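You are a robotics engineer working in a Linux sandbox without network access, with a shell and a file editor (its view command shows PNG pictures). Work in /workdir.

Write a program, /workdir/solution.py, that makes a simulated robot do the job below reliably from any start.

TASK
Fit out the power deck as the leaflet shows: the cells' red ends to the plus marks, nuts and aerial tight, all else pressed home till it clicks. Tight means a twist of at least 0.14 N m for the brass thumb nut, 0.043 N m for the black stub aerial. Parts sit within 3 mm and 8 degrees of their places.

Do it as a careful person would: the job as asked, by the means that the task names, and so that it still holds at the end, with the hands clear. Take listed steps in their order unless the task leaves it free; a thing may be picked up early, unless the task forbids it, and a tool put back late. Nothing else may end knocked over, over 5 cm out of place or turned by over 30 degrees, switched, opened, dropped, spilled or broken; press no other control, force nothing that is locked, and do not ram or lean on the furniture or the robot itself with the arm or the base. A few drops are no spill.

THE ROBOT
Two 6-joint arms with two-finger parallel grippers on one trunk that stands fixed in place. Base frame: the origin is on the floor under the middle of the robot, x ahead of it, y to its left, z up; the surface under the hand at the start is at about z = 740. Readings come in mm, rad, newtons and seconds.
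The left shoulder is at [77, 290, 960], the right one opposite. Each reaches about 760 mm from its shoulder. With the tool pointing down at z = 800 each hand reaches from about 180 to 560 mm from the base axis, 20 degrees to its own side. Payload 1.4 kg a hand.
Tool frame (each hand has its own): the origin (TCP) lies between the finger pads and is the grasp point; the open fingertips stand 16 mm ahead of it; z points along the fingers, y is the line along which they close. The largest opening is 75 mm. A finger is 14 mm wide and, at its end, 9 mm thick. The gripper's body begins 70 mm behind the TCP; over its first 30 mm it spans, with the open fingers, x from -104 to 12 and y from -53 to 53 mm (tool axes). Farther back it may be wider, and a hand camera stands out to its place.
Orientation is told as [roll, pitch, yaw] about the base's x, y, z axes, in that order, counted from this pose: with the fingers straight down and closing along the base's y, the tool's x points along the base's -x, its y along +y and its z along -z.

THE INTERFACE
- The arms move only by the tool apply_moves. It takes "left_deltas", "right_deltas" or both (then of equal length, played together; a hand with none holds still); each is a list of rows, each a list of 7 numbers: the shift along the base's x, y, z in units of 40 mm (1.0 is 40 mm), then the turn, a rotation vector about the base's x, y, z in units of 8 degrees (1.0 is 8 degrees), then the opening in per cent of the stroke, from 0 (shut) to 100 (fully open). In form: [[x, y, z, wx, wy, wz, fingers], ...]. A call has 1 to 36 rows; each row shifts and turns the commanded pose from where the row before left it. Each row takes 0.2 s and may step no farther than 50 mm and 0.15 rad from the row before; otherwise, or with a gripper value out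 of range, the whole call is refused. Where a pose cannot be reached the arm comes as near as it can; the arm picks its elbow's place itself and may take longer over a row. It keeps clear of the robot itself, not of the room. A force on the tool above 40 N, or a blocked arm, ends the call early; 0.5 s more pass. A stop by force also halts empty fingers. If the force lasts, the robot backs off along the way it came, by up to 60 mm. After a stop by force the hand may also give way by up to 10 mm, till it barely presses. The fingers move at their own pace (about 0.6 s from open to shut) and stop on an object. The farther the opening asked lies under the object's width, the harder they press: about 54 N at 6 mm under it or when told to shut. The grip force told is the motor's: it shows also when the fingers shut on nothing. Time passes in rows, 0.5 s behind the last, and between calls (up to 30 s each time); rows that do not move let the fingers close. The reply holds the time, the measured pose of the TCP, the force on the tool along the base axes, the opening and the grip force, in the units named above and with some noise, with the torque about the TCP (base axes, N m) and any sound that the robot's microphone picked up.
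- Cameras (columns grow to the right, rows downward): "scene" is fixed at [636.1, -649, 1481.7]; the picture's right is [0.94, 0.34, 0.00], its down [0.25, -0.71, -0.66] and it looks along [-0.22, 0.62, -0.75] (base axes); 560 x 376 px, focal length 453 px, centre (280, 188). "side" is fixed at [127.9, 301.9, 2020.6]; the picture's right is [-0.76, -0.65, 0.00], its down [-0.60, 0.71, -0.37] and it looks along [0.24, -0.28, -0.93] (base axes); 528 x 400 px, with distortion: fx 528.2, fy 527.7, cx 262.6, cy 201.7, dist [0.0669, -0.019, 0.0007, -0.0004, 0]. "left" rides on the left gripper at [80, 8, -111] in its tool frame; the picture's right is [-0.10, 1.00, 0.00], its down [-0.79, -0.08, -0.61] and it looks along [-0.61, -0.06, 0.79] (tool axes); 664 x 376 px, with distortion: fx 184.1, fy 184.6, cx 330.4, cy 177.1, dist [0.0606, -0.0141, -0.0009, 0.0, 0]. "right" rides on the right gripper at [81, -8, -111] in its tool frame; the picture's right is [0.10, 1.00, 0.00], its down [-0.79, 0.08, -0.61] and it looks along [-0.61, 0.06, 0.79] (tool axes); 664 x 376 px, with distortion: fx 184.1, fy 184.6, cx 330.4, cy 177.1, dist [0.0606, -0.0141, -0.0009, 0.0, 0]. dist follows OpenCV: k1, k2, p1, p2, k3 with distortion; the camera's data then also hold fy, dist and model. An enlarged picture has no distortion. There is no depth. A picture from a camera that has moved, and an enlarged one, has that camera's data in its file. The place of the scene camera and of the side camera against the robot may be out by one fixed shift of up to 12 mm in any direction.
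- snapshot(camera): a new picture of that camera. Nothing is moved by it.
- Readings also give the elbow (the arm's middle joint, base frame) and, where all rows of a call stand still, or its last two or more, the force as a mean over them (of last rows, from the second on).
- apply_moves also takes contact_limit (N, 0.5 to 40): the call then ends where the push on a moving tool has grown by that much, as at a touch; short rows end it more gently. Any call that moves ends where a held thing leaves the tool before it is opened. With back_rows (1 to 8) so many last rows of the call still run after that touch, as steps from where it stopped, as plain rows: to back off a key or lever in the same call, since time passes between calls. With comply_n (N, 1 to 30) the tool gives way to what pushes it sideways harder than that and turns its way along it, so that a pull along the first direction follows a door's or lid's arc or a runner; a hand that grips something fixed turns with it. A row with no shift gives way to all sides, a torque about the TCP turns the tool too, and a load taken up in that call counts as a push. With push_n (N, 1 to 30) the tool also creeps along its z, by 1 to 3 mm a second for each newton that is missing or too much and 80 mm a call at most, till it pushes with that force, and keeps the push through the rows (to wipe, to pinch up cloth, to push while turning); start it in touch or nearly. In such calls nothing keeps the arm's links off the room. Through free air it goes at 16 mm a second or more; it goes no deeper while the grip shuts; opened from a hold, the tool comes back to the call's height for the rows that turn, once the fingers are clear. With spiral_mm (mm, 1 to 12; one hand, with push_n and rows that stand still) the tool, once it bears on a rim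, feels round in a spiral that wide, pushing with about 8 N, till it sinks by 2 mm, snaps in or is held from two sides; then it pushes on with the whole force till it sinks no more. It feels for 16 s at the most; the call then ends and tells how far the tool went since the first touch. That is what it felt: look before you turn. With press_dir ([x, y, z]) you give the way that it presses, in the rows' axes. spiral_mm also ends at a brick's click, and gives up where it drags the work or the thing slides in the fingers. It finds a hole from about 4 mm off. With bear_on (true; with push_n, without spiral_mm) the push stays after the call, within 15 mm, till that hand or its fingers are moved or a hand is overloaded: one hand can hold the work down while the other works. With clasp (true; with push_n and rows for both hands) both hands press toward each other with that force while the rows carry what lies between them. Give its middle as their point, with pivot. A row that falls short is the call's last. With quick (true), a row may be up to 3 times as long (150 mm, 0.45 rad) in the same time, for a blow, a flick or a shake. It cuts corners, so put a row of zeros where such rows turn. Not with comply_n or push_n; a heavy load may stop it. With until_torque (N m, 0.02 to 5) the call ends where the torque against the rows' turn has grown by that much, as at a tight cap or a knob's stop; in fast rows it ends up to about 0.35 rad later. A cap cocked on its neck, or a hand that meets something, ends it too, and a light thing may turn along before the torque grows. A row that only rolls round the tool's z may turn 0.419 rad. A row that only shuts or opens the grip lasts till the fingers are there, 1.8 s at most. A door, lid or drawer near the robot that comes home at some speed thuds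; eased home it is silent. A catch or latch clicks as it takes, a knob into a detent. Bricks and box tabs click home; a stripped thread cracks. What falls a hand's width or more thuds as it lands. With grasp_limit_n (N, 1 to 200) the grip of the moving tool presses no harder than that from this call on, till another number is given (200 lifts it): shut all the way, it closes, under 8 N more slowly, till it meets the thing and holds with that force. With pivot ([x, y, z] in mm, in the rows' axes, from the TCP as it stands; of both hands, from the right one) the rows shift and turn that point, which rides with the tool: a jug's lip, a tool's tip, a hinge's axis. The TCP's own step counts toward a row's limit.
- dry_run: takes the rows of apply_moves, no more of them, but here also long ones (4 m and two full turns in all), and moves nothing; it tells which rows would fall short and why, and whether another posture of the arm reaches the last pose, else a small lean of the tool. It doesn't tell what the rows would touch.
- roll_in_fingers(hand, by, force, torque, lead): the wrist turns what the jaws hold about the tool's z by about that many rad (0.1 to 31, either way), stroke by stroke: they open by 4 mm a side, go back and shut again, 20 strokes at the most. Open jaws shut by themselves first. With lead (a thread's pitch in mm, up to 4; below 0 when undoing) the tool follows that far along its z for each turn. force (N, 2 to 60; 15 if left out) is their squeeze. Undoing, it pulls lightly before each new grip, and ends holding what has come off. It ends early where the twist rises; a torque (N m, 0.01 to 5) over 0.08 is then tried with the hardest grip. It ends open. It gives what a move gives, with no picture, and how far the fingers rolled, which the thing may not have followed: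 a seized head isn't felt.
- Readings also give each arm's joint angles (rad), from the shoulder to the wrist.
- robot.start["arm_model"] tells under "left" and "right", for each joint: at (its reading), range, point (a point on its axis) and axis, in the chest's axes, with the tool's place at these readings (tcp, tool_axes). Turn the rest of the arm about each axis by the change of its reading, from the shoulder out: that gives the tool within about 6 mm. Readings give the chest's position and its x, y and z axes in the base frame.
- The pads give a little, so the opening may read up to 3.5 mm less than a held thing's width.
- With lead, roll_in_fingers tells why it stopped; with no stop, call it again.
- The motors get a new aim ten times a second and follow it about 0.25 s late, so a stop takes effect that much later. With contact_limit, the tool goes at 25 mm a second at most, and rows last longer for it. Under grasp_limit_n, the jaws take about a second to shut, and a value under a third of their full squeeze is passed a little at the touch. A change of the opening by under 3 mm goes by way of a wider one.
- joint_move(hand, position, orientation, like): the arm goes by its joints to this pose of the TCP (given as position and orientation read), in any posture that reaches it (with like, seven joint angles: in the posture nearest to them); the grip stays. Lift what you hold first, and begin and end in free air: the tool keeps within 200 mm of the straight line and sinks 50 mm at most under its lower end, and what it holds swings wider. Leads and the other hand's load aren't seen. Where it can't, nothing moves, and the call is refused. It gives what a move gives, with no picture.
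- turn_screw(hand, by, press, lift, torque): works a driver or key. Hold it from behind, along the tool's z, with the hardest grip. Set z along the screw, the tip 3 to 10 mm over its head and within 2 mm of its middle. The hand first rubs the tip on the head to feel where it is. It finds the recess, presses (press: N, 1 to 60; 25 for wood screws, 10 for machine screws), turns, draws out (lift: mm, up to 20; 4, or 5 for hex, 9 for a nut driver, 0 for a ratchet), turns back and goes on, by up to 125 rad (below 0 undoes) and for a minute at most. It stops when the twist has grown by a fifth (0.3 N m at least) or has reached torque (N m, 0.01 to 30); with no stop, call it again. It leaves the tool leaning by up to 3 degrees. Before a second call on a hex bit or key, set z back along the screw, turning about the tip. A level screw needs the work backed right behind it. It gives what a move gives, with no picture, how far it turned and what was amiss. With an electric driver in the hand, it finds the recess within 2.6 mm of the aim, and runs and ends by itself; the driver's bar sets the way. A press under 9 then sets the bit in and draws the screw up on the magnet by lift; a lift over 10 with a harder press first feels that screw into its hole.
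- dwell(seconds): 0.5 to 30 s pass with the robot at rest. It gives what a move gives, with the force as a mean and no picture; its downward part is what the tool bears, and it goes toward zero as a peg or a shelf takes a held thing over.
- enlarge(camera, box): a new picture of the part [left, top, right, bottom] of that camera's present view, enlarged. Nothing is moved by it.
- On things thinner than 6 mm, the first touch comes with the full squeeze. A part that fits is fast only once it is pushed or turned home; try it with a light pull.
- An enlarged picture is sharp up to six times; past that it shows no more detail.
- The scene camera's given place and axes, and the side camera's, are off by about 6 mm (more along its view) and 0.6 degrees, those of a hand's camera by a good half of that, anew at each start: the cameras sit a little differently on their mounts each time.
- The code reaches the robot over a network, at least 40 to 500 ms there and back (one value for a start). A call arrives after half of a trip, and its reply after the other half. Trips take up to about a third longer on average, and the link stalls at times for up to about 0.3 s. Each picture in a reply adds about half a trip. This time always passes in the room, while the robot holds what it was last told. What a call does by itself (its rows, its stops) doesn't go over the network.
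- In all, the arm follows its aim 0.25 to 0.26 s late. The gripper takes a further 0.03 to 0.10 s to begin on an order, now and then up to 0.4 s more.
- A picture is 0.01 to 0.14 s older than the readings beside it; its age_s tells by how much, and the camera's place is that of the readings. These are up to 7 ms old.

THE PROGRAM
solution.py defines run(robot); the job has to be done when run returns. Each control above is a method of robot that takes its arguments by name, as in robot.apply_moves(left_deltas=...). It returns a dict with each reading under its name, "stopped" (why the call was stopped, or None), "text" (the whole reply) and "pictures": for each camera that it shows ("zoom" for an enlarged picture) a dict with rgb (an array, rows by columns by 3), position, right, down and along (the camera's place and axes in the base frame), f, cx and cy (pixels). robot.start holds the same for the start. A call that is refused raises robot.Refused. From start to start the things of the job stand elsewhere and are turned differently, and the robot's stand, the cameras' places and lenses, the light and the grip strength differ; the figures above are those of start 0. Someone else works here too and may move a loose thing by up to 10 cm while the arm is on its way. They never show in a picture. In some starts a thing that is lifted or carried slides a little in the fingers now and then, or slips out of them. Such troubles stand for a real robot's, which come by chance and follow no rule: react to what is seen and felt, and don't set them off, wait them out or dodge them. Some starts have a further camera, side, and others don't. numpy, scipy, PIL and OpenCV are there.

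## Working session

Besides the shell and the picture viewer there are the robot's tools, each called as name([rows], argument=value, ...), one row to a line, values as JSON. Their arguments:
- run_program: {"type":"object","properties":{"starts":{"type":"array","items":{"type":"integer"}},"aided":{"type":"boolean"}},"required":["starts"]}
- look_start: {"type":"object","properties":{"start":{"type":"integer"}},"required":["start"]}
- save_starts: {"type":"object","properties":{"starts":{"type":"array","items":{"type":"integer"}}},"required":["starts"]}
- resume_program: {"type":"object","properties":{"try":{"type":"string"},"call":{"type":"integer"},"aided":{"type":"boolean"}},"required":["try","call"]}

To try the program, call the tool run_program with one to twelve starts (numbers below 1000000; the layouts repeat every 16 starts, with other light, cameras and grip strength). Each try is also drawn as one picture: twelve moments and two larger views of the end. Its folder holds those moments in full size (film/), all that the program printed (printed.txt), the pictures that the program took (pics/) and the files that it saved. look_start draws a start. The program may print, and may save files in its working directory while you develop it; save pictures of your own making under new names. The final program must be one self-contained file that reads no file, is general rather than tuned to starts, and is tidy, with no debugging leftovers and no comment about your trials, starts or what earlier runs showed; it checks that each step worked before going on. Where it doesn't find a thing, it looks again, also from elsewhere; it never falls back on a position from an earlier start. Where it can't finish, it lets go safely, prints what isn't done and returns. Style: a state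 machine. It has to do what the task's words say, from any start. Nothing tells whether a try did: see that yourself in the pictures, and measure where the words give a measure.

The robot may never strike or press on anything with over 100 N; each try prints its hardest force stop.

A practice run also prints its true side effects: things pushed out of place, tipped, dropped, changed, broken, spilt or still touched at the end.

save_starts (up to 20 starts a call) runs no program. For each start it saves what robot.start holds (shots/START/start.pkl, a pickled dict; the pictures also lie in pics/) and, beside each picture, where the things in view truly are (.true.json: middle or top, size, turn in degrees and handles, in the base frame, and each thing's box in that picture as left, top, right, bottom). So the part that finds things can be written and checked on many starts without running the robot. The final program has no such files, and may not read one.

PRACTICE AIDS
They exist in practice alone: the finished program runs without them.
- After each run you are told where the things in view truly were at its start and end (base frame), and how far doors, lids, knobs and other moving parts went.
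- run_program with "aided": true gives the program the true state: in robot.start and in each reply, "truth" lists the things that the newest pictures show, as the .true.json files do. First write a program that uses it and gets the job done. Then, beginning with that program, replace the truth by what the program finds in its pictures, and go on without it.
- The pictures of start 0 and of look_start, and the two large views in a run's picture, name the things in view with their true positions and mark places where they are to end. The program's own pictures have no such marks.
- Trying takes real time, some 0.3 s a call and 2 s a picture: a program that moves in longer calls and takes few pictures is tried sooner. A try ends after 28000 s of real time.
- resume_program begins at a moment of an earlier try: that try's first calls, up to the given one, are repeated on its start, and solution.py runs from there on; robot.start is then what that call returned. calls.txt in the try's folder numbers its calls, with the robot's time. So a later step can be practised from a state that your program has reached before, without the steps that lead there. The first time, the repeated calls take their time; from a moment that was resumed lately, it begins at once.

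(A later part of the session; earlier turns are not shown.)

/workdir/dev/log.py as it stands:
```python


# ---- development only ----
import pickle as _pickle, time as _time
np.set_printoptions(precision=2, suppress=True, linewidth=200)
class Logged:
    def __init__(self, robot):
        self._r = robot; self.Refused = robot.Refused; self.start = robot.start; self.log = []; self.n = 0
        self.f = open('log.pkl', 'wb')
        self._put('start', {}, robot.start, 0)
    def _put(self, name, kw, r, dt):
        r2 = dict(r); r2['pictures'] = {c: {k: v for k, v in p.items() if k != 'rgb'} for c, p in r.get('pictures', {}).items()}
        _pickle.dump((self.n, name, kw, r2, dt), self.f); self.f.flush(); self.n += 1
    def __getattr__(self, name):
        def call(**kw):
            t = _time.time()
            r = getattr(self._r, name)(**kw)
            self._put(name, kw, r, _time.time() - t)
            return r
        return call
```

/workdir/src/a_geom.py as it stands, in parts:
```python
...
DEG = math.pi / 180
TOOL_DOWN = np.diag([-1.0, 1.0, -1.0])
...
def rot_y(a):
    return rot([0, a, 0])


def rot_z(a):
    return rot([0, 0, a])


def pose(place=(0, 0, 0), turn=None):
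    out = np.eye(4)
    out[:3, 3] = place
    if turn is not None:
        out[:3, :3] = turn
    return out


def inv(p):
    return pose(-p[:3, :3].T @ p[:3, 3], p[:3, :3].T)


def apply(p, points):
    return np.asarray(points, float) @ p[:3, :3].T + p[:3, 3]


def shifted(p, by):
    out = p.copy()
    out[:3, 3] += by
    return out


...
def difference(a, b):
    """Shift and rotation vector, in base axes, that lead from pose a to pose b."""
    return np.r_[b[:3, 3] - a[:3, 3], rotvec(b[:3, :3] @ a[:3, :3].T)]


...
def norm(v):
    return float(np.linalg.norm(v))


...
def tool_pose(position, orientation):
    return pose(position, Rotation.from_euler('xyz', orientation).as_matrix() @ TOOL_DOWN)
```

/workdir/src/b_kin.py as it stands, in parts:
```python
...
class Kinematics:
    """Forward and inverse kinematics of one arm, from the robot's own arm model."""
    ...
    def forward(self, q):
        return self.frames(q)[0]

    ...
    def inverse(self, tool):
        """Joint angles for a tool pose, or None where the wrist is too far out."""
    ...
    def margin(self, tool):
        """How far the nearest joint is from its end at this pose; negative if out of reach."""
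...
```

run_program(starts=[0,16,32,48], aided=true)

```text
start 0: the program ran to its end; ended at 108 s after 96 calls; force stops 0; side effects: none; picture: runs/005_start0/film.png
truly, at the start (base frame, mm): green main board middle [574.0, 109.0, 755.0], turned -115.0 degrees; brass thumb nut middle [280.0, 40.0, 749.0], turned 147.0 degrees; brass thumb nut middle [630.0, -28.0, 749.0], turned -55.0 degrees; teal round cell middle [340.0, 194.0, 749.0], turned -130.0 degrees; teal round cell middle [302.0, 99.0, 749.0], turned 29.0 degrees; orange cell clamp middle [425.0, -345.0, 745.0], turned -14.0 degrees; finned motor driver middle [478.0, -135.0, 750.0], turned 5.0 degrees; finned motor driver middle [474.0, -82.0, 750.0], turned 122.0 degrees; green charger module middle [400.0, -246.0, 748.0], turned -98.0 degrees; red fuse middle [289.0, -14.0, 743.0], turned 155.0 degrees; blue fuse middle [360.0, -195.0, 745.0], turned 90.0 degrees; black relay middle [551.0, -357.0, 752.0], turned -170.0 degrees; grey radio receiver middle [454.0, 120.0, 750.0], turned 119.0 degrees; black stub aerial middle [625.0, -290.0, 771.0], turned 174.0 degrees; yellow arming link middle [283.0, -142.0, 756.0], turned -74.0 degrees; cream power deck middle [380.0, -60.0, 761.0], turned -90.0 degrees
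truly, at the end (base frame, mm): green main board middle [574.0, 109.0, 755.0], turned -115.0 degrees; brass thumb nut middle [280.0, 40.0, 749.0], turned 147.0 degrees; brass thumb nut middle [630.0, -28.0, 749.0], turned -55.0 degrees; teal round cell middle [340.0, 194.0, 749.0], turned -130.0 degrees; teal round cell middle [302.0, 99.0, 749.0], turned 29.0 degrees; orange cell clamp middle [425.0, -345.0, 745.0], turned -14.0 degrees; finned motor driver middle [478.0, -135.0, 750.0], turned 5.0 degrees; finned motor driver middle [474.0, -82.0, 750.0], turned 122.0 degrees; green charger module middle [400.0, -246.0, 748.0], turned -98.0 degrees; red fuse middle [289.0, -14.0, 743.0], turned 155.0 degrees; blue fuse middle [360.0, -195.0, 745.0], turned 90.0 degrees; black relay middle [551.0, -357.0, 752.0], turned -170.0 degrees; grey radio receiver middle [454.0, 120.0, 750.0], turned 119.0 degrees; black stub aerial middle [625.0, -290.0, 771.0], turned 174.0 degrees; yellow arming link middle [283.0, -142.0, 756.0], turned -74.0 degrees; cream power deck middle [380.0, -60.0, 761.0], turned -90.0 degrees
8.7
left_position: [302.5, 141.6, 980.2]
left_orientation: [-0.002, 0.0, -0.003]
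left_contact_force: [-0.4, 1.0, -0.4]
left_wrist_torque: [0.01, -0.01, 0.02]
left_finger_gap: 74.9
left_grip_force: 0.1
left_joint angles: [0.504, 0.211, 0.0, 1.59, 1.34, 1.569, 0.501]
left_elbow: [126.4, 265.0, 1218.4]
right_position: [449.7, -199.7, 755.0]
right_orientation: [-0.004, 0.002, 0.501]
right_contact_force: [-0.7, 0.2, 0.3]
right_wrist_torque: [-0.01, 0.0, 0.0]
right_finger_gap: 0.0
right_grip_force: 41.4
right_joint angles: [0.278, 0.906, 0.0, 1.436, 0.799, 1.574, -0.223]
right_elbow: [276.3, -239.5, 1125.3]
right joints allow a turn about the tool's z of: [2.269, -1.745]
chest position: [-0.0, -0.0, 959.8]
chest axes: [[1.0, 0.0, 0.0], [0.0, 1.0, 0.0], [0.0, 0.0, 1.0]]
stopped in row 2 (right hand): the force on the tool changed by as much as was asked; the commanded pose now lies on the row's line, as far along as the tool got
 t 100.3 cmd [ 449.7 -199.7  755. ] err [ 0.1 -0.2 -0.1] [ 0.06 -0.1   0.  ] F [1.2, -0.2, 2.9] [0.01, 0.01, 0.0] gap 0.0 41.6 None
 t 101.2 cmd [ 449.7 -199.7  765. ] err [-0.8 -0.6 -2.1] [ 0.1   0.06 -0.  ] F [0.7, 0.3, -0.3] [0.02, 0.01, -0.01] gap 0.0 41.5 None
push t 105.2 cmd [ 449.7 -199.7  765. ] err [  0.   -1.2 -11.6] [ 0.1   0.05 -0.11] F [-0.7, 0.3, 11.4] [0.1, -0.05, -0.02] gap 0.0 41.0 None
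t: 105.2
left_position: [302.5, 141.6, 980.2]
left_orientation: [-0.002, 0.0, -0.003]
left_contact_force: [0.3, 0.4, -0.1]
left_mean force: [0.14, 0.03, -0.04]
left_wrist_torque: [0.03, 0.02, -0.02]
left_finger_gap: 74.9
left_grip_force: 0.1
left_joint angles: [0.504, 0.211, 0.0, 1.59, 1.34, 1.569, 0.501]
left_elbow: [126.4, 265.0, 1218.4]
right_position: [449.7, -200.9, 753.4]
right_orientation: [-0.002, 0.002, 0.499]
right_contact_force: [-0.7, 0.3, 11.4]
right_mean force: [-0.75, 0.02, 9.47]
right_wrist_torque: [0.1, -0.05, -0.02]
right_finger_gap: 0.0
right_grip_force: 41.0
right_joint angles: [0.274, 0.909, 0.0, 1.436, 0.796, 1.573, -0.225]
right_elbow: [282.3, -237.4, 1122.0]
right joints allow a turn about the tool's z of: [2.269, -1.745]
chest position: [-0.1, 0.1, 959.8]
chest axes: [[1.0, 0.0, 0.0002], [0.0, 1.0, -0.0001], [-0.0002, 0.0001, 1.0]]
after t 106.7 cmd [ 449.7 -199.7  765. ] err [  0.   -1.2 -11.6] [ 0.1   0.05 -0.11] F [0.1, 0.1, 11.9] [0.08, -0.04, -0.02] gap 0.0 41.5 None
after t 108.2 cmd [ 449.7 -199.7  775. ] err [ -0.5  -1.2 -18.9] [ 0.15  0.21 -0.12] F [1.0, 0.1, -1.4] [-0.02, -0.01, -0.02] gap 0.0 42.5 None

start 16: the program ran to its end; ended at 92 s after 96 calls; force stops 0; side effects: none; picture: runs/005_start16/film.png
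truly, at the start (base frame, mm): green main board middle [574.0, 109.0, 755.0], turned -115.0 degrees; brass thumb nut middle [280.0, 40.0, 749.0], turned 147.0 degrees; brass thumb nut middle [630.0, -28.0, 749.0], turned -55.0 degrees; teal round cell middle [340.0, 194.0, 749.0], turned -130.0 degrees; teal round cell middle [302.0, 99.0, 749.0], turned 29.0 degrees; orange cell clamp middle [425.0, -345.0, 745.0], turned -14.0 degrees; finned motor driver middle [478.0, -135.0, 750.0], turned 5.0 degrees; finned motor driver middle [474.0, -82.0, 750.0], turned 122.0 degrees; green charger module middle [400.0, -246.0, 748.0], turned -98.0 degrees; red fuse middle [289.0, -14.0, 743.0], turned 155.0 degrees; blue fuse middle [360.0, -195.0, 745.0], turned 90.0 degrees; black relay middle [551.0, -357.0, 752.0], turned -170.0 degrees; grey radio receiver middle [454.0, 120.0, 750.0], turned 119.0 degrees; black stub aerial middle [625.0, -290.0, 771.0], turned 174.0 degrees; yellow arming link middle [283.0, -142.0, 756.0], turned -74.0 degrees; black mudguard middle [325.0, -455.0, 750.0], turned -88.0 degrees
truly, at the end (base frame, mm): green main board middle [574.0, 109.0, 755.0], turned -115.0 degrees; brass thumb nut middle [280.0, 40.0, 749.0], turned 147.0 degrees; brass thumb nut middle [630.0, -28.0, 749.0], turned -55.0 degrees; teal round cell middle [340.0, 194.0, 749.0], turned -130.0 degrees; teal round cell middle [302.0, 99.0, 749.0], turned 29.0 degrees; orange cell clamp middle [425.0, -345.0, 745.0], turned -14.0 degrees; finned motor driver middle [478.0, -135.0, 750.0], turned 5.0 degrees; finned motor driver middle [474.0, -82.0, 750.0], turned 122.0 degrees; green charger module middle [400.0, -246.0, 748.0], turned -98.0 degrees;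 red fuse middle [289.0, -14.0, 743.0], turned 155.0 degrees; blue fuse middle [360.0, -195.0, 745.0], turned 90.0 degrees; black relay middle [551.0, -357.0, 752.0], turned -170.0 degrees; grey radio receiver middle [454.0, 120.0, 750.0], turned 119.0 degrees; black stub aerial middle [625.0, -290.0, 771.0], turned 174.0 degrees; yellow arming link middle [283.0, -142.0, 756.0], turned -74.0 degrees; cream power deck middle [380.0, -60.0, 761.0], turned -90.0 degrees
 the tool got
t: 83.2
left_position: [290.4, 164.8, 1003.0]
left_orientation: [0.0, 0.002, -0.004]
left_contact_force: [0.7, 0.7, -0.1]
left_wrist_torque: [-0.02, 0.0, -0.02]
left_finger_gap: 75.0
left_grip_force: 0.1
left_joint angles: [0.459, 0.133, 0.0, 1.593, 1.417, 1.571, 0.456]
left_elbow: [110.4, 275.3, 1222.2]
right_position: [450.5, -200.5, 755.0]
right_orientation: [-0.002, 0.0, 0.499]
right_contact_force: [1.7, 0.4, 1.0]
right_wrist_torque: [0.01, 0.0, 0.03]
right_finger_gap: 0.2
right_grip_force: 41.1
right_joint angles: [0.274, 0.908, 0.0, 1.433, 0.801, 1.573, -0.225]
right_elbow: [278.5, -242.5, 1122.5]
right joints allow a turn about the tool's z of: [2.269, -1.745]
chest position: [-0.0, -0.1, 960.0]
chest axes: [[1.0, 0.0, 0.0], [0.0, 1.0, 0.0], [0.0, 0.0, 1.0]]
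stopped in row 2 (right hand): the force on the tool changed by as much as was asked; the commanded pose now lies on the row's line, as far along as the tool got
 t 84.6 cmd [ 450.5 -200.5  755. ] err [ 0.   0.  -0.1] [0. 0. 0.] F [1.6, 1.0, 2.0] [0.02, 0.0, 0.0] gap 0.2 41.4 None
 t 85.4 cmd [ 450.5 -200.5  765. ] err [-0.9  0.2 -1.8] [-0.   -0.    0.11] F [1.2, 0.1, -0.3] [0.02, 0.02, -0.02] gap 0.2 41.7 None
push t 89.2 cmd [ 450.5 -200.5  765. ] err [ -0.5   0.4 -11.6] [-0.08  0.15  0.11] F [1.4, -0.4, 10.6] [0.1, -0.05, -0.02] gap 0.2 42.0 None
t: 89.2
left_position: [290.3, 164.8, 1003.0]
left_orientation: [0.0, 0.002, -0.004]
left_contact_force: [-0.4, -0.5, -1.0]
left_mean force: [0.04, -0.03, 0.01]
left_wrist_torque: [-0.01, 0.0, 0.02]
left_finger_gap: 75.0
left_grip_force: 0.1
left_joint angles: [0.459, 0.133, 0.0, 1.593, 1.417, 1.571, 0.456]
left_elbow: [110.4, 275.3, 1222.2]
right_position: [450.0, -200.1, 753.4]
right_orientation: [-0.002, 0.003, 0.501]
right_contact_force: [1.4, -0.4, 10.6]
right_mean force: [-0.38, -0.19, 9.23]
right_wrist_torque: [0.1, -0.05, -0.02]
right_finger_gap: 0.2
right_grip_force: 42.0
right_joint angles: [0.276, 0.911, 0.0, 1.433, 0.799, 1.573, -0.225]
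right_elbow: [281.0, -238.4, 1123.7]
right joints allow a turn about the tool's z of: [2.269, -1.745]
chest position: [-0.1, 0.0, 960.0]
chest axes: [[1.0, 0.0, 0.0002], [0.0, 1.0, -0.0001], [-0.0002, 0.0001, 1.0]]
after t 90.5 cmd [ 450.5 -200.5  765. ] err [ -0.5   0.4 -11.6] [-0.08  0.15  0.11] F [0.7, -0.6, 11.1] [0.11, -0.02, -0.03] gap 0.2 41.4 None
after t 91.9 cmd [ 450.5 -200.5  775. ] err [ -0.3   0.5 -19.5] [-0.05  0.1   0.11] F [1.1, -0.6, -0.7] [0.0, 0.01, 0.0] gap 0.2 41.6 None

start 32: the program ran to its end; ended at 95 s after 96 calls; force stops 0; side effects: none; picture: runs/005_start32/film.png
truly, at the start (base frame, mm): green main board middle [573.0, 110.0, 755.0], turned -115.0 degrees; brass thumb nut middle [280.0, 40.0, 749.0], turned 147.0 degrees; brass thumb nut middle [630.0, -27.0, 749.0], turned -55.0 degrees; teal round cell middle [340.0, 194.0, 749.0], turned -130.0 degrees; teal round cell middle [302.0, 99.0, 749.0], turned 29.0 degrees; orange cell clamp middle [425.0, -345.0, 745.0], turned -14.0 degrees; finned motor driver middle [478.0, -135.0, 750.0], turned 5.0 degrees; finned motor driver middle [474.0, -82.0, 750.0], turned 122.0 degrees; green charger module middle [400.0, -245.0, 748.0], turned -98.0 degrees; red fuse middle [289.0, -14.0, 743.0], turned 156.0 degrees; blue fuse middle [360.0, -194.0, 745.0], turned 90.0 degrees; black relay middle [551.0, -356.0, 752.0], turned -170.0 degrees; grey radio receiver middle [454.0, 120.0, 750.0], turned 119.0 degrees; black stub aerial middle [625.0, -289.0, 771.0], turned 174.0 degrees; yellow arming link middle [283.0, -142.0, 756.0], turned -74.0 degrees; black mudguard middle [325.0, -455.0, 750.0], turned -88.0 degrees
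truly, at the end (base frame, mm): green main board middle [573.0, 110.0, 755.0], turned -115.0 degrees; brass thumb nut middle [280.0, 40.0, 749.0], turned 147.0 degrees; brass thumb nut middle [630.0, -27.0, 749.0], turned -55.0 degrees; teal round cell middle [340.0, 194.0, 749.0], turned -130.0 degrees; teal round cell middle [302.0, 99.0, 749.0], turned 29.0 degrees; orange cell clamp middle [425.0, -345.0, 745.0], turned -14.0 degrees; finned motor driver middle [478.0, -135.0, 750.0], turned 5.0 degrees; finned motor driver middle [474.0, -82.0, 750.0], turned 122.0 degrees; green charger module middle [400.0, -245.0, 748.0], turned -98.0 degrees; red fuse middle [289.0, -14.0, 743.0], turned 156.0 degrees; blue fuse middle [360.0, -194.0, 745.0], turned 90.0 degrees; black relay middle [551.0, -356.0, 752.0], turned -170.0 degrees; grey radio receiver middle [454.0, 120.0, 750.0], turned 119.0 degrees; black stub aerial middle [625.0, -289.0, 771.0], turned 174.0 degrees; yellow arming link middle [283.0, -142.0, 756.0], turned -74.0 degrees; cream power deck middle [380.0, -60.0, 761.0], turned -90.0 degrees
ool got
t: 86.0
left_position: [288.2, 169.1, 988.9]
left_orientation: [0.0, 0.0, -0.002]
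left_contact_force: [0.7, 0.0, 0.3]
left_wrist_torque: [-0.02, -0.02, 0.03]
left_finger_gap: 75.0
left_grip_force: 0.1
left_joint angles: [0.449, 0.113, 0.0, 1.67, 1.358, 1.571, 0.447]
left_elbow: [105.1, 280.7, 1221.5]
right_position: [448.9, -200.3, 755.5]
right_orientation: [-0.002, 0.005, 0.499]
right_contact_force: [-1.4, -1.4, 0.4]
right_wrist_torque: [-0.02, 0.02, 0.01]
right_finger_gap: 0.0
right_grip_force: 41.0
right_joint angles: [0.276, 0.906, 0.0, 1.435, 0.806, 1.574, -0.223]
right_elbow: [277.7, -237.1, 1123.4]
right joints allow a turn about the tool's z of: [2.269, -1.745]
chest position: [0.1, 0.1, 959.9]
chest axes: [[1.0, 0.0, 0.0], [0.0, 1.0, 0.0], [0.0, 0.0, 1.0]]
stopped in row 2 (right hand): the force on the tool changed by as much as was asked; the commanded pose now lies on the row's line, as far along as the tool got
 t 87.4 cmd [ 448.9 -200.3  755.5] err [ 0.3 -0.1 -0.5] [ 0.29 -0.3  -0.06] F [1.5, 0.5, 1.8] [0.0, -0.01, 0.0] gap 0.0 41.9 None
 t 88.2 cmd [ 448.9 -200.3  765.5] err [-0.5  0.5 -3.2] [ 0.18 -0.1   0.11] F [-0.2, -0.5, -1.2] [0.0, -0.02, 0.03] gap 0.0 40.8 None
push t 92.0 cmd [ 448.9 -200.3  765.5] err [ -0.5   0.6 -12. ] [ 0.18 -0.1   0.11] F [2.2, -0.8, 12.4] [0.09, -0.09, -0.01] gap 0.0 41.5 None
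t: 92.0
left_position: [288.2, 169.1, 988.9]
left_orientation: [0.0, 0.0, -0.002]
left_contact_force: [0.6, -0.1, 0.0]
left_mean force: [0.02, -0.03, -0.05]
left_wrist_torque: [-0.02, -0.03, 0.0]
left_finger_gap: 75.0
left_grip_force: 0.1
left_joint angles: [0.449, 0.113, 0.0, 1.67, 1.358, 1.571, 0.447]
left_elbow: [105.1, 280.7, 1221.5]
right_position: [448.4, -199.7, 753.5]
right_orientation: [0.0, 0.002, 0.501]
right_contact_force: [2.2, -0.8, 12.4]
right_mean force: [-0.56, -0.4, 9.47]
right_wrist_torque: [0.09, -0.09, -0.01]
right_finger_gap: 0.0
right_grip_force: 41.5
right_joint angles: [0.278, 0.906, 0.0, 1.443, 0.794, 1.571, -0.223]
right_elbow: [278.9, -238.4, 1123.5]
right joints allow a turn about the tool's z of: [2.269, -1.745]
chest position: [-0.1, 0.2, 959.9]
chest axes: [[1.0, 0.0, 0.0002], [0.0, 1.0, -0.0001], [-0.0002, 0.0001, 1.0]]
after t 93.4 cmd [ 448.9 -200.3  765.5] err [ -0.5   0.5 -12. ] [ 0.18 -0.1   0.11] F [2.1, -0.3, 12.1] [0.09, -0.02, -0.04] gap 0.0 41.8 None
after t 94.8 cmd [ 448.9 -200.3  775.5] err [ -0.6   1.2 -20.1] [ 0.24 -0.2   0.11] F [1.7, 0.4, -0.4] [-0.03, 0.0, 0.02] gap 0.0 41.5 None

start 48: the program ran to its end; ended at 124 s after 96 calls; force stops 0; side effects: none; picture: runs/005_start48/film.png
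truly, at the start (base frame, mm): green main board middle [574.0, 109.0, 755.0], turned -115.0 degrees; brass thumb nut middle [280.0, 40.0, 749.0], turned 147.0 degrees; brass thumb nut middle [630.0, -28.0, 749.0], turned -55.0 degrees; teal round cell middle [340.0, 194.0, 749.0], turned -130.0 degrees; teal round cell middle [302.0, 99.0, 749.0], turned 29.0 degrees; orange cell clamp middle [425.0, -345.0, 745.0], turned -14.0 degrees; finned motor driver middle [478.0, -135.0, 750.0], turned 5.0 degrees; finned motor driver middle [474.0, -82.0, 750.0], turned 122.0 degrees; green charger module middle [400.0, -246.0, 748.0], turned -98.0 degrees; red fuse middle [289.0, -14.0, 743.0], turned 155.0 degrees; blue fuse middle [360.0, -195.0, 745.0], turned 90.0 degrees; black relay middle [551.0, -357.0, 752.0], turned -170.0 degrees; grey radio receiver middle [454.0, 120.0, 750.0], turned 119.0 degrees; black stub aerial middle [625.0, -290.0, 771.0], turned 174.0 degrees; yellow arming link middle [283.0, -142.0, 756.0], turned -74.0 degrees; black mudguard middle [325.0, -455.0, 750.0], turned -88.0 degrees
truly, at the end (base frame, mm): green main board middle [574.0, 109.0, 755.0], turned -115.0 degrees; brass thumb nut middle [280.0, 40.0, 749.0], turned 147.0 degrees; brass thumb nut middle [630.0, -28.0, 749.0], turned -55.0 degrees; teal round cell middle [340.0, 194.0, 749.0], turned -130.0 degrees; teal round cell middle [302.0, 99.0, 749.0], turned 29.0 degrees; orange cell clamp middle [425.0, -345.0, 745.0], turned -14.0 degrees; finned motor driver middle [478.0, -135.0, 750.0], turned 5.0 degrees; finned motor driver middle [474.0, -82.0, 750.0], turned 122.0 degrees; green charger module middle [400.0, -246.0, 748.0], turned -98.0 degrees;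 red fuse middle [289.0, -14.0, 743.0], turned 155.0 degrees; blue fuse middle [360.0, -195.0, 745.0], turned 90.0 degrees; black relay middle [551.0, -357.0, 752.0], turned -170.0 degrees; grey radio receiver middle [454.0, 120.0, 750.0], turned 119.0 degrees; black stub aerial middle [625.0, -290.0, 771.0], turned 174.0 degrees; yellow arming link middle [283.0, -142.0, 756.0], turned -74.0 degrees; cream power deck middle [380.0, -60.0, 761.0], turned -90.0 degrees
e, as far along as the tool got
t: 113.8
left_position: [348.6, 231.5, 958.6]
left_orientation: [0.005, -0.002, -0.004]
left_contact_force: [1.1, 0.3, 0.8]
left_wrist_torque: [0.02, -0.01, -0.03]
left_finger_gap: 75.1
left_grip_force: 0.1
left_joint angles: [0.206, 0.26, 0.0, 1.616, 1.265, 1.576, 0.202]
left_elbow: [147.3, 281.1, 1217.6]
right_position: [450.1, -200.4, 755.0]
right_orientation: [-0.003, 0.0, 0.497]
right_contact_force: [-0.1, 0.8, 1.7]
right_wrist_torque: [0.0, -0.02, -0.05]
right_finger_gap: 0.1
right_grip_force: 41.4
right_joint angles: [0.276, 0.906, 0.0, 1.436, 0.799, 1.573, -0.222]
right_elbow: [280.5, -238.2, 1121.1]
right joints allow a turn about the tool's z of: [2.269, -1.745]
chest position: [0.0, -0.0, 960.1]
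chest axes: [[1.0, 0.0, 0.0], [0.0, 1.0, 0.0], [0.0, 0.0, 1.0]]
stopped in row 2 (right hand): the force on the tool changed by as much as was asked; the commanded pose now lies on the row's line, as far along as the tool got
 t 115.4 cmd [ 450.1 -200.4  755. ] err [0. 0. 0.] [0. 0. 0.] F [1.5, 0.6, 1.5] [-0.01, 0.04, 0.0] gap 0.1 42.2 None
 t 116.6 cmd [ 450.1 -200.4  765. ] err [ 0.2  0.5 -2.3] [-0.    0.13 -0.  ] F [0.4, 0.9, -0.2] [0.0, -0.01, -0.01] gap 0.1 41.4 None
push t 120.7 cmd [ 450.1 -200.4  765. ] err [  1.    0.6 -11.5] [0. 0. 0.] F [0.4, 0.4, 11.0] [0.09, -0.03, 0.02] gap 0.1 41.7 None
t: 120.7
left_position: [348.6, 231.5, 958.6]
left_orientation: [0.005, -0.002, -0.004]
left_contact_force: [-0.7, 0.6, -1.1]
left_mean force: [-0.12, 0.01, -0.09]
left_wrist_torque: [0.0, -0.03, 0.0]
left_finger_gap: 75.1
left_grip_force: 0.1
left_joint angles: [0.206, 0.26, 0.0, 1.616, 1.265, 1.576, 0.202]
left_elbow: [147.3, 281.1, 1217.6]
right_position: [451.1, -199.8, 753.5]
right_orientation: [-0.003, 0.0, 0.497]
right_contact_force: [0.4, 0.4, 11.0]
right_mean force: [-0.31, 0.2, 9.16]
right_wrist_torque: [0.09, -0.03, 0.02]
right_finger_gap: 0.1
right_grip_force: 41.7
right_joint angles: [0.276, 0.913, 0.0, 1.429, 0.799, 1.574, -0.222]
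right_elbow: [279.6, -238.4, 1121.3]
right joints allow a turn about the tool's z of: [2.269, -1.745]
chest position: [-0.1, 0.1, 960.1]
chest axes: [[1.0, 0.0, 0.0002], [0.0, 1.0, -0.0001], [-0.0002, 0.0001, 1.0]]
after t 122.4 cmd [ 450.1 -200.4  765. ] err [  1.    0.6 -11.5] [0. 0. 0.] F [0.2, -0.2, 10.4] [0.1, -0.04, -0.01] gap 0.1 41.2 None
after t 124.1 cmd [ 450.1 -200.4  775. ] err [  0.4   0.6 -18.4] [-0.    0.13  0.11] F [1.3, 0.1, -0.7] [0.01, 0.03, 0.05] gap 0.1 42.0 None
```

```bash
cd /workdir; ls -la --time-style=full-iso runs/*/printed.txt runs/*/solution.py
```

```text
-rw-r--r-- 1 agent agent  2671 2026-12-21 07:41:16.586328480 +0000 runs/002_start0/printed.txt
-rw-r--r-- 1 agent agent   758 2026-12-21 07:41:07.564180784 +0000 runs/002_start0/solution.py
-rw-r--r-- 1 agent agent   926 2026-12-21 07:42:40.466328480 +0000 runs/004_start0/printed.txt
-rw-r--r-- 1 agent agent   456 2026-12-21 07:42:36.896082277 +0000 runs/004_start0/solution.py
-rw-r--r-- 1 agent agent 17332 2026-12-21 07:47:38.254328480 +0000 runs/005_start0/printed.txt
-rw-r--r-- 1 agent agent  8026 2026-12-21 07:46:07.276464971 +0000 runs/005_start0/solution.py
-rw-r--r-- 1 agent agent 17305 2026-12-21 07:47:35.386328480 +0000 runs/005_start16/printed.txt
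-rw-r--r-- 1 agent agent  8026 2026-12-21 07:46:09.332411661 +0000 runs/005_start16/solution.py
-rw-r--r-- 1 agent agent 17259 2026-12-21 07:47:31.130328480 +0000 runs/005_start32/printed.txt
-rw-r--r-- 1 agent agent  8026 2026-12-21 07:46:08.144796612 +0000 runs/005_start32/solution.py
-rw-r--r-- 1 agent agent 17321 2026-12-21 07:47:46.294328480 +0000 runs/005_start48/printed.txt
-rw-r--r-- 1 agent agent  8026 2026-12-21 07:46:06.358153618 +0000 runs/005_start48/solution.py
```

```bash
cd /workdir; head -88 runs/005_start0/printed.txt | sed 's/cmd \[[^]]*\]//; s/ gap 7[45].*//' | sed -n '1,22p;41,95p' | cut -c1-130; grep -A0 touch runs/005_start0/printed.txt
```

```text
 t 1.8  err [-0.5  1.2  1. ] [ 0.29 -0.11 -0.11] F [-1.6, -1.7, -0.3] [-0.01, -0.01, 0.0]
 t 2.7  err [-0.5  1.2  1. ] [ 0.29 -0.11 -0.11] F [-0.8, -0.9, 0.3] [-0.02, -0.02, -0.03]
 t 4.7  err [-0.4  1.2  1. ] [ 0.29 -0.23 -0.11] F [-0.9, -0.3, 0.2] [0.02, 0.0, -0.02]
ax0 0.3 t 5.7  err [-0.7  1.2  1. ] [ 0.29 -0.23 -0.11] F [-1.7, -0.1, 0.1] [0.0, -0.02, -0.04]
ax0 0.3 t 6.7  err [-0.1  0.6  0.9] [ 0.29 -0.23 -0.17] F [-1.4, -0.7, 0.7] [0.02, -0.01, -0.01]
ax0 0.3 t 7.6  err [-0.4  0.6  0.9] [ 0.29 -0.23 -0.17] F [-0.9, 0.7, 0.3] [0.01, 0.02, 0.02]
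ax0 0.3 t 8.6  err [-0.7  0.6  0.9] [ 0.29 -0.23 -0.17] F [-1.5, -0.4, 0.0] [-0.01, -0.01, -0.01]
ax0 0.3 t 9.6  err [0.6 0.7 0.6] [ 0.29 -0.23 -0.11] F [-1.0, -0.5, 0.0] [-0.01, 0.03, -0.01]
ax0 -0.3 t 10.6  err [1.  0.8 0.7] [ 0.4  -0.17 -0.11] F [-1.2, -0.8, 0.4] [0.03, -0.01, -0.03]
ax0 -0.3 t 11.6  err [0.7 0.6 0. ] [ 0.29 -0.17 -0.11] F [-0.2, 0.4, 0.6] [0.01, 0.01, -0.03]
ax0 -0.3 t 12.5  err [1.  0.6 0. ] [ 0.29 -0.17 -0.11] F [-0.6, -0.1, -0.2] [-0.01, 0.01, 0.0]
ax0 -0.3 t 13.4  err [ 0.3  0.  -0.5] [ 0.23 -0.   -0.11] F [0.6, 0.6, 0.3] [0.02, 0.0, -0.02]
ax0 -0.3 t 14.4  err [ 0.6  0.  -0.5] [ 0.23 -0.   -0.11] F [0.5, 0.9, 0.0] [-0.04, -0.02, 0.04]
ax0 -0.3 t 15.4  err [ 0.9  0.  -0.5] [ 0.23 -0.   -0.11] F [1.5, 0.0, -0.2] [0.02, 0.0, 0.01]
ax0 -0.3 t 16.4  err [-0.4 -0.3 -0.3] [ 0.23 -0.   -0.11] F [-2.1, -0.8, -0.7] [0.02, 0.01, 0.01]
ax0 2 t 17.3  err [0.5 0.5 0.5] [ 0.29 -0.17 -0.11] F [-3.4, -2.0, -0.7] [0.03, -0.01, -0.04]
ax0 2 t 18.3  err [0.5 0.2 0.5] [ 0.29 -0.17 -0.11] F [-2.1, -1.5, -1.2] [0.03, 0.0, -0.01]
ax0 -2 t 19.2  err [ 0.3  0.3 -0.5] [0.17 0.   0.  ] F [2.5, 1.7, 0.2] [-0.01, 0.0, -0.02]
ax0 -2 t 20.2  err [ 0.  -0.2 -0.5] [0.17 0.   0.  ] F [2.7, 1.0, -0.1] [-0.03, 0.01, -0.01]
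ax0 1 t 21.1  err [0.8 0.1 0.6] [ 0.29 -0.17  0.  ] F [-0.6, -1.8, -0.7] [-0.01, -0.01, 0.01]
ax0 -1 t 22.1  err [1.1 0.1 0.2] [ 0.29 -0.11  0.  ] F [1.4, -0.5, -0.5] [-0.01, 0.05, -0.01]
ax1 0.3 t 23.1  err [-0.2 -0.3 -0.2] [0.17 0.   0.  ] F [1.8, 0.0, -0.8] [0.0, 0.0, 0.01]
ax2 0.3 t 41.3  err [-0.2  0.5 -1.1] [ 0.23 -0.   -0.11] F [1.9, 0.0, 0.0] [0.01, 0.0, 0.01]
ax2 0.3 t 42.2  err [-0.2  0.6 -1.3] [ 0.29 -0.11 -0.11] F [0.9, 1.5, 0.1] [0.01, -0.02, 0.01]
ax2 0.3 t 43.1  err [-0.2  0.6 -1.6] [ 0.29 -0.11 -0.11] F [0.6, 0.6, -0.6] [0.02, 0.0, -0.01]
ax2 0.3 t 44.1  err [-0.2  0.7 -0.8] [ 0.29 -0.11 -0.11] F [0.0, -0.6, -0.9] [-0.02, 0.0, -0.03]
ax2 -0.3 t 45.0  err [-0.2  0.7 -0.4] [ 0.29 -0.11 -0.11] F [0.4, 1.3, -1.4] [0.0, -0.03, 0.0]
ax2 -0.3 t 46.0  err [-0.1  0.8 -0.3] [ 0.29 -0.11 -0.11] F [0.6, 1.1, 0.1] [0.0, -0.02, -0.02]
ax2 -0.3 t 47.0  err [-0.1  0.8  0. ] [ 0.29 -0.11 -0.11] F [0.7, 1.2, 0.1] [-0.04, 0.0, -0.02]
ax2 -0.3 t 48.1  err [-0.1  0.8  0.3] [ 0.29 -0.11 -0.11] F [0.2, 0.7, 0.6] [0.03, 0.0, 0.01]
ax2 -0.3 t 49.0  err [ 0.   0.7 -0.2] [ 0.29 -0.11 -0.11] F [0.3, 0.2, -0.7] [0.0, -0.01, 0.03]
ax2 -0.3 t 50.0  err [0.  0.7 0.1] [ 0.29 -0.11 -0.11] F [0.4, 0.8, 0.3] [0.01, 0.02, -0.01]
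ax2 -0.3 t 50.9  err [-0.1  0.7  0.4] [ 0.29 -0.11 -0.11] F [0.7, 0.9, -0.6] [0.02, 0.02, 0.03]
ax2 2 t 51.9  err [ 0.  -0.3 -1.4] [ 0.29 -0.11 -0.11] F [1.1, 0.1, -0.9] [0.01, 0.03, -0.01]
ax2 2 t 52.8  err [-0.1 -0.2 -1.5] [ 0.29 -0.11 -0.11] F [0.4, 0.8, -0.4] [0.0, -0.01, -0.03]
ax2 -2 t 53.8  err [0.  0.  0.1] [ 0.29 -0.11 -0.11] F [1.0, 1.0, -0.5] [0.02, 0.03, 0.0]
ax2 -2 t 54.8  err [-0.4  0.   0.9] [ 0.29 -0.11 -0.11] F [-0.9, 0.5, 0.5] [0.0, -0.01, -0.03]
ax2 1 t 55.8  err [0.5 0.3 0.4] [ 0.29 -0.23 -0.11] F [-2.1, -0.6, 0.6] [-0.04, -0.01, -0.03]
ax2 -1 t 56.7  err [0.5 0.4 1. ] [ 0.29 -0.23 -0.11] F [-1.3, -1.3, 0.0] [0.08, 0.01, -0.01]
rot0 0.5 t 57.7  err [0.5 0.4 1. ] [-0.21 -0.23 -0.12] F [-0.9, -0.2, 0.6] [0.01, -0.02, -0.01]
rot0 0.5 t 58.6  err [ 0.7 -0.2  0.4] [-0.37 -0.11 -0.29] F [-0.2, 0.2, -0.4] [0.01, -0.02, 0.01]
rot0 0.5 t 59.5  err [ 0.2 -0.3 -0.7] [-0.3  -0.17 -0.12] F [3.4, 1.3, -0.5] [-0.04, 0.01, -0.01]
rot0 -0.5 t 60.5  err [-0.3 -0.7 -0.6] [ 0.09 -0.11 -0.11] F [0.5, 0.9, -0.2] [-0.02, -0.02, 0.01]
rot0 -0.5 t 61.4  err [0.8 0.3 0.6] [0.19 0.   0.  ] F [2.6, 0.7, 0.1] [-0.02, 0.01, 0.04]
rot0 -0.5 t 62.3  err [0.9 0.3 0.9] [ 0.29 -0.11  0.11] F [-2.8, -1.9, -0.2] [0.03, 0.01, 0.01]
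rot0 -0.5 t 63.3  err [0.4 0.5 0.4] [ 0.5  -0.11  0.17] F [-1.0, -1.1, -0.5] [0.0, -0.01, 0.01]
rot1 0.5 t 64.5  err [ 1.2 -0.2  0.1] [ 0.1  -0.1  -0.12] F [-3.2, -1.1, -0.3] [-0.03, -0.03, 0.05]
rot1 0.5 t 65.5  err [0.6 0.4 0.8] [-0.19 -0.08  0.12] F [-2.4, -0.6, -0.1] [0.01, -0.01, 0.03]
rot1 0.5 t 66.5  err [1.1 0.3 0.1] [ 0.1 -0.3 -0. ] F [-1.2, -0.6, -0.3] [-0.05, 0.0, 0.0]
rot1 -0.5 t 67.5  err [ 0.4  0.  -0.4] [ 0.04  0.32 -0.  ] F [0.9, 0.8, -0.1] [0.02, 0.02, 0.01]
rot1 -0.5 t 68.4  err [-0.3 -0.1 -0.9] [-0.19  0.13  0.12] F [1.9, 0.8, 0.0] [0.03, 0.02, 0.03]
rot1 -0.5 t 69.3  err [-0.2  0.  -0.5] [-0.02  0.46  0.11] F [1.7, 0.5, -0.6] [0.0, 0.02, -0.01]
rot1 -0.5 t 70.3  err [ 0.   0.1 -1.1] [-0.07  0.1   0.17] F [2.2, 0.6, 0.0] [0.0, 0.03, 0.01]
rot2 0.5 t 71.2  err [0.9 0.7 0.3] [-0.02  0.1   0.02] F [-1.1, -0.6, -0.1] [0.01, 0.03, 0.01]
rot2 0.5 t 72.2  err [ 0.  -0.1 -0.5] [-0.13  0.21 -0.2 ] F [0.1, -0.6, -0.3] [0.03, -0.02, 0.0]
rot2 0.5 t 73.2  err [ 0.2  0.1 -0.5] [-0.13  0.1  -0.3 ] F [3.0, 1.7, -1.4] [0.03, 0.05, -0.02]
rot2 -0.5 t 74.1  err [ 0.6  0.2 -0.3] [-0.01 -0.07  0.32] F [-1.0, 0.0, 0.0] [-0.02, 0.0, -0.01]
rot2 -0.5 t 75.1  err [ 0.8  0.1 -0.3] [ 0.1  -0.07  0.42] F [-0.1, -0.2, 0.4] [0.02, 0.01, 0.01]
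rot2 -0.5 t 76.1  err [ 0.1  0.  -0.8] [-0.02  0.1   0.29] F [-2.1, -0.4, -1.2] [0.02, -0.02, -0.02]
rot2 -0.5 t 77.0  err [-0.1 -0.1 -0.8] [-0.02 -0.02  0.27] F [0.8, 1.6, 1.1] [0.0, 0.03, 0.01]
 t 78.8  err [0.8 0.1 0.4] [-0.02 -0.07  0.27] F [-0.6, -0.4, -0.4] [-0.03, 0.01, 0.01] gap 37.8 0.1 None
 t 80.6  err [0.8 0.2 0.5] [ 0.1  -0.07  0.27] F [0.5, 0.2, 0.6] [0.01, -0.02, -0.01] gap 15.0 0.1 None
 t 82.2  err [0.2 0.1 0.1] [-0.02 -0.02  0.27] F [0.2, 0.8, -0.2] [-0.02, 0.01, 0.0] gap 7.9 0.1 None
 t 84.0  err [0.3 0.  0.1] [-0.02 -0.02  0.1 ] F [0.2, 0.4, -0.1] [-0.01, 0.0, 0.05] gap 5.9 0.0 None
 t 85.7  err [0.3 0.  0.1] [-0.02 -0.02  0.1 ] F [-0.1, 0.8, 0.2] [0.01, 0.01, -0.02] gap 0.0 41.9 None
 t 87.4  err [0.2 0.2 0.6] [-0.05 -0.16 -0.29] F [-3.5, -0.7, 0.8] [-0.03, 0.06, -0.04] gap 0.0 41.4 None
touch t 90.5  err [ 0.2 -0.2 25.2] [-0.1  -0.18 -0.29] F [0.0, 0.4, 2.0] [0.04, -0.01, -0.01] gap 0.0 41.6 stopped in row 3 (right
t: 90.5
left_position: [302.5, 141.6, 980.3]
left_orientation: [-0.002, 0.0, -0.003]
touch t 90.5 cmd [ 450. -200.  730.] err [ 0.2 -0.2 25.2] [-0.1  -0.18 -0.29] F [0.0, 0.4, 2.0] [0.04, -0.01, -0.01] gap 0.0 41.6 stopped in row 3 (right hand): the force on the tool changed by as much as was asked; the commanded pose now lies on the row's line, as far along as the tool got
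--
touch t 94.6 cmd [ 450. -200.  730.] err [ 0.2  0.7 25.1] [-0.17 -0.16 -0.11] F [0.8, 0.6, 1.0] [0.01, 0.03, -0.02] gap 0.0 41.3 stopped in row 2 (right hand): the force on the tool changed by as much as was asked; the commanded pose now lies on the row's line, as far along as the tool got
--
touch t 98.7 cmd [ 450. -200.  730.] err [-0.3  0.3 25. ] [-0.26 -0.01  0.06] F [-0.7, 0.2, 0.3] [-0.01, 0.0, 0.0] gap 0.0 41.4 stopped in row 2 (right hand): the force on the tool changed by as much as was asked; the commanded pose now lies on the row's line, as far along as the tool got
```

```bash
cd /workdir; cat > dev/e2.py <<'EOF'
class A:
    def __init__(s,robot,h):
        s.r=robot; s.h=h; s.k=Kinematics(robot.start,h); s.cmd=tool_pose(robot.start[h+'_position'],robot.start[h+'_orientation']); s.M=s.cmd; s.g=100
        p=robot.start['pictures'][h]; s.p=p
        s.cam=inv(s.cmd)@pose(p['position'],np.array([p['right'],p['down'],p['along']]).T)
    def send(s,poses,g=None,extra=0,**kw):
        if g is not None: s.g=g
        rows=[]
        for T in poses:
            d=difference(s.cmd,T); n=max(1,int(np.ceil(max(norm(d[:3])/45,norm(d[3:])/0.145))))
            rows+=[list(d[:3]/n/40)+list(d[3:]/n/(8*DEG))+[s.g]]*n; s.cmd=T
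        rows+=[[0]*6+[s.g]]*extra
        for i in range(0,len(rows),36):
            r=s.r.apply_moves(**{s.h+'_deltas':rows[i:i+36]},**kw)
        s.M=tool_pose(r[s.h+'_position'],r[s.h+'_orientation']); s.last=r
        e=difference(s.cmd,s.M)
        if norm(e[:3])>4 or r['stopped']: print('off',s.h,s.cmd[:3,3],e,r['stopped'],[l for l in r['text'].split('\n') if 'reach' in l or 'short' in l],file=LOG)
        return r
    def travel(s,T,g=None):
        q0=s.k.inverse(s.cmd); q1=s.k.inverse(T); d=difference(s.cmd,T)
        n=max(1,int(np.ceil(max(norm(d[:3])/35,norm(d[3:])/0.12,np.abs(q1-q0).max()/0.14))))
        ps=[s.k.forward(q0+(q1-q0)*(i+1)/n) for i in range(n)]
        return s.send(ps,g,extra=1)
    def zoom(s,P,z):
        c=apply(inv(s.M@s.cam),P); p=s.p
        uv=cv2.projectPoints(c[None],np.zeros(3),np.zeros(3),np.array([[p['f'],0,p['cx']],[0,p['fy'],p['cy']],[0,0,1]]),np.array(p['dist']))[0].ravel()
        w,h=664/z/2,376/z/2
        u=np.clip(uv[0],w,664-w); v=np.clip(uv[1],h,376-h)
        return s.r.enlarge(camera=s.h,box=[u-w,v-h,u+w,v+h])
    def view(s,P,yaw,dist,tilt=0):
        R=rot_z(yaw)@rot_y(-tilt)@TOOL_DOWN
        T=pose([0,0,0],R); c=apply(T@s.cam,[0,-0.12*dist,dist])
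        return pose(np.array(P)-c,R)
LOG=open('dbg.txt','w',buffering=1)
def scene_zoom(robot,cam,P,z):
    p=robot.start['pictures'][cam]; H,W=p['rgb'].shape[:2]
    c=np.array([p['right'],p['down'],p['along']])@(np.array(P)-p['position']); u,v=c[:2]/c[2]*p['f']+[p['cx'],p['cy']]
    w,h=W/z/2,H/z/2; u=np.clip(u,w,W-w); v=np.clip(v,h,H-h)
    return robot.enlarge(camera=cam,box=[u-w,v-h,u+w,v+h])
def run(robot):
    robot=Logged(robot)
    arms={h:A(robot,h) for h in ['left','right']}
    def park(h):
        sg=1 if h=='left' else -1
        arms[h].travel(pose([215,sg*420,980],rot_z(sg*0.5)@TOOL_DOWN))
    park('left'); park('right')
    things={(t['name'],tuple(t['centre'])):t for t in robot.start['truth']}
    r=robot.snapshot(camera='scene')
    for t in r['truth']: things[(t['name'],tuple(t['centre']))]=t
    things=[t for t in things.values() if 'yaw' in t and not any(w in t['name'] for w in ['mudg','rest','deck'])]
    dx,dy={0:(380,-60),1:(380,40),2:(330,-10),3:(380,-110)}[{574:0,544:1,505:2,597:3,573:0}[int([t for t in things if 'board' in t['name']][0]['centre'][0])]]
    for t in things:
        scene_zoom(robot,'scene',t['centre'],6); print(robot.n-1,'scene',t['name'],t['centre'],t['yaw'],file=LOG)
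    D=pose([dx,dy,750],rot_z(-90*DEG))
    for h in arms:
        a=arms[h]; sg=1 if h=='left' else -1
        items=[('deck',apply(D,[x,y,0]),0) for x,y in [(-80,0),(-30,0),(20,0),(75,0)]]+[(t['name'],np.array(t['centre']),t['yaw']) for t in things if t['centre'][1]*sg>0 or (abs(t['centre'][1])<40)]
        for name,P,tyaw in items:
            az=math.atan2(P[1]-sg*300,P[0]-60)
            for dyaw in ([-100,-50,0,50,100] if name in('deck','green main board') else [-75,0,75]):
                for tilt in [0,10,20,30]:
                    T=a.view(P,az+dyaw*DEG,195,0)
                    T=a.view(P,az+dyaw*DEG,195,0); Rr=rot_z(az)@rot_y(-tilt*DEG)@rot_z(dyaw*DEG)@TOOL_DOWN
                    c=apply(pose([0,0,0],Rr)@a.cam,[0,-0.12*195,195]); T=pose(P-c,Rr)
                    T[2,3]=max(T[2,3],825 if 'aerial' in name else 803)
                    if a.k.margin(T)>0.05 and apply(T@a.cam,[0,0,0])[0]>190 and T[0,3]<620: break
                else: continue
                if norm(T[:2,3]-a.cmd[:2,3])>70:
                    U=shifted(a.cmd,[0,0,max(0,835-a.cmd[2,3])]); V=shifted(T,[0,0,max(0,835-T[2,3])])
                    if a.k.margin(U)>0: a.send([U])
                    if a.k.margin(V)>0: a.travel(V)
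                a.travel(T)
                for z in ([2.5,6] if name in('deck','green main board') else [6]):
                    a.zoom(P,z); print(robot.n-1,h,name,P.tolist(),tyaw,dyaw,tilt,z,file=LOG)
        a.send([shifted(a.cmd,[0,0,25])])
        for yaw in [0,90,45]:
            T=pose([380,sg*130,850],rot_z(-sg*yaw*DEG)@TOOL_DOWN); a.travel(T,g=30)
            scene_zoom(robot,'scene',T[:3,3]+[0,0,50],3); print(robot.n-1,'scene','grip',h,yaw,file=LOG)
            scene_zoom(robot,'scene',T[:3,3]+[0,0,10],6); print(robot.n-1,'scene','grip',h,yaw,file=LOG)
        for g in [100,60,30,10,0]:
            a.send([a.cmd],g,extra=4)
            for z in [2.5,6]:
                a.zoom(a.M[:3,3],z); print(robot.n-1,h,'fingers',g,z,file=LOG)
        a.g=100; park(h)
EOF
cat src/a_geom.py src/b_kin.py dev/log.py dev/e2.py > solution.py
```

```text
(no output)
```

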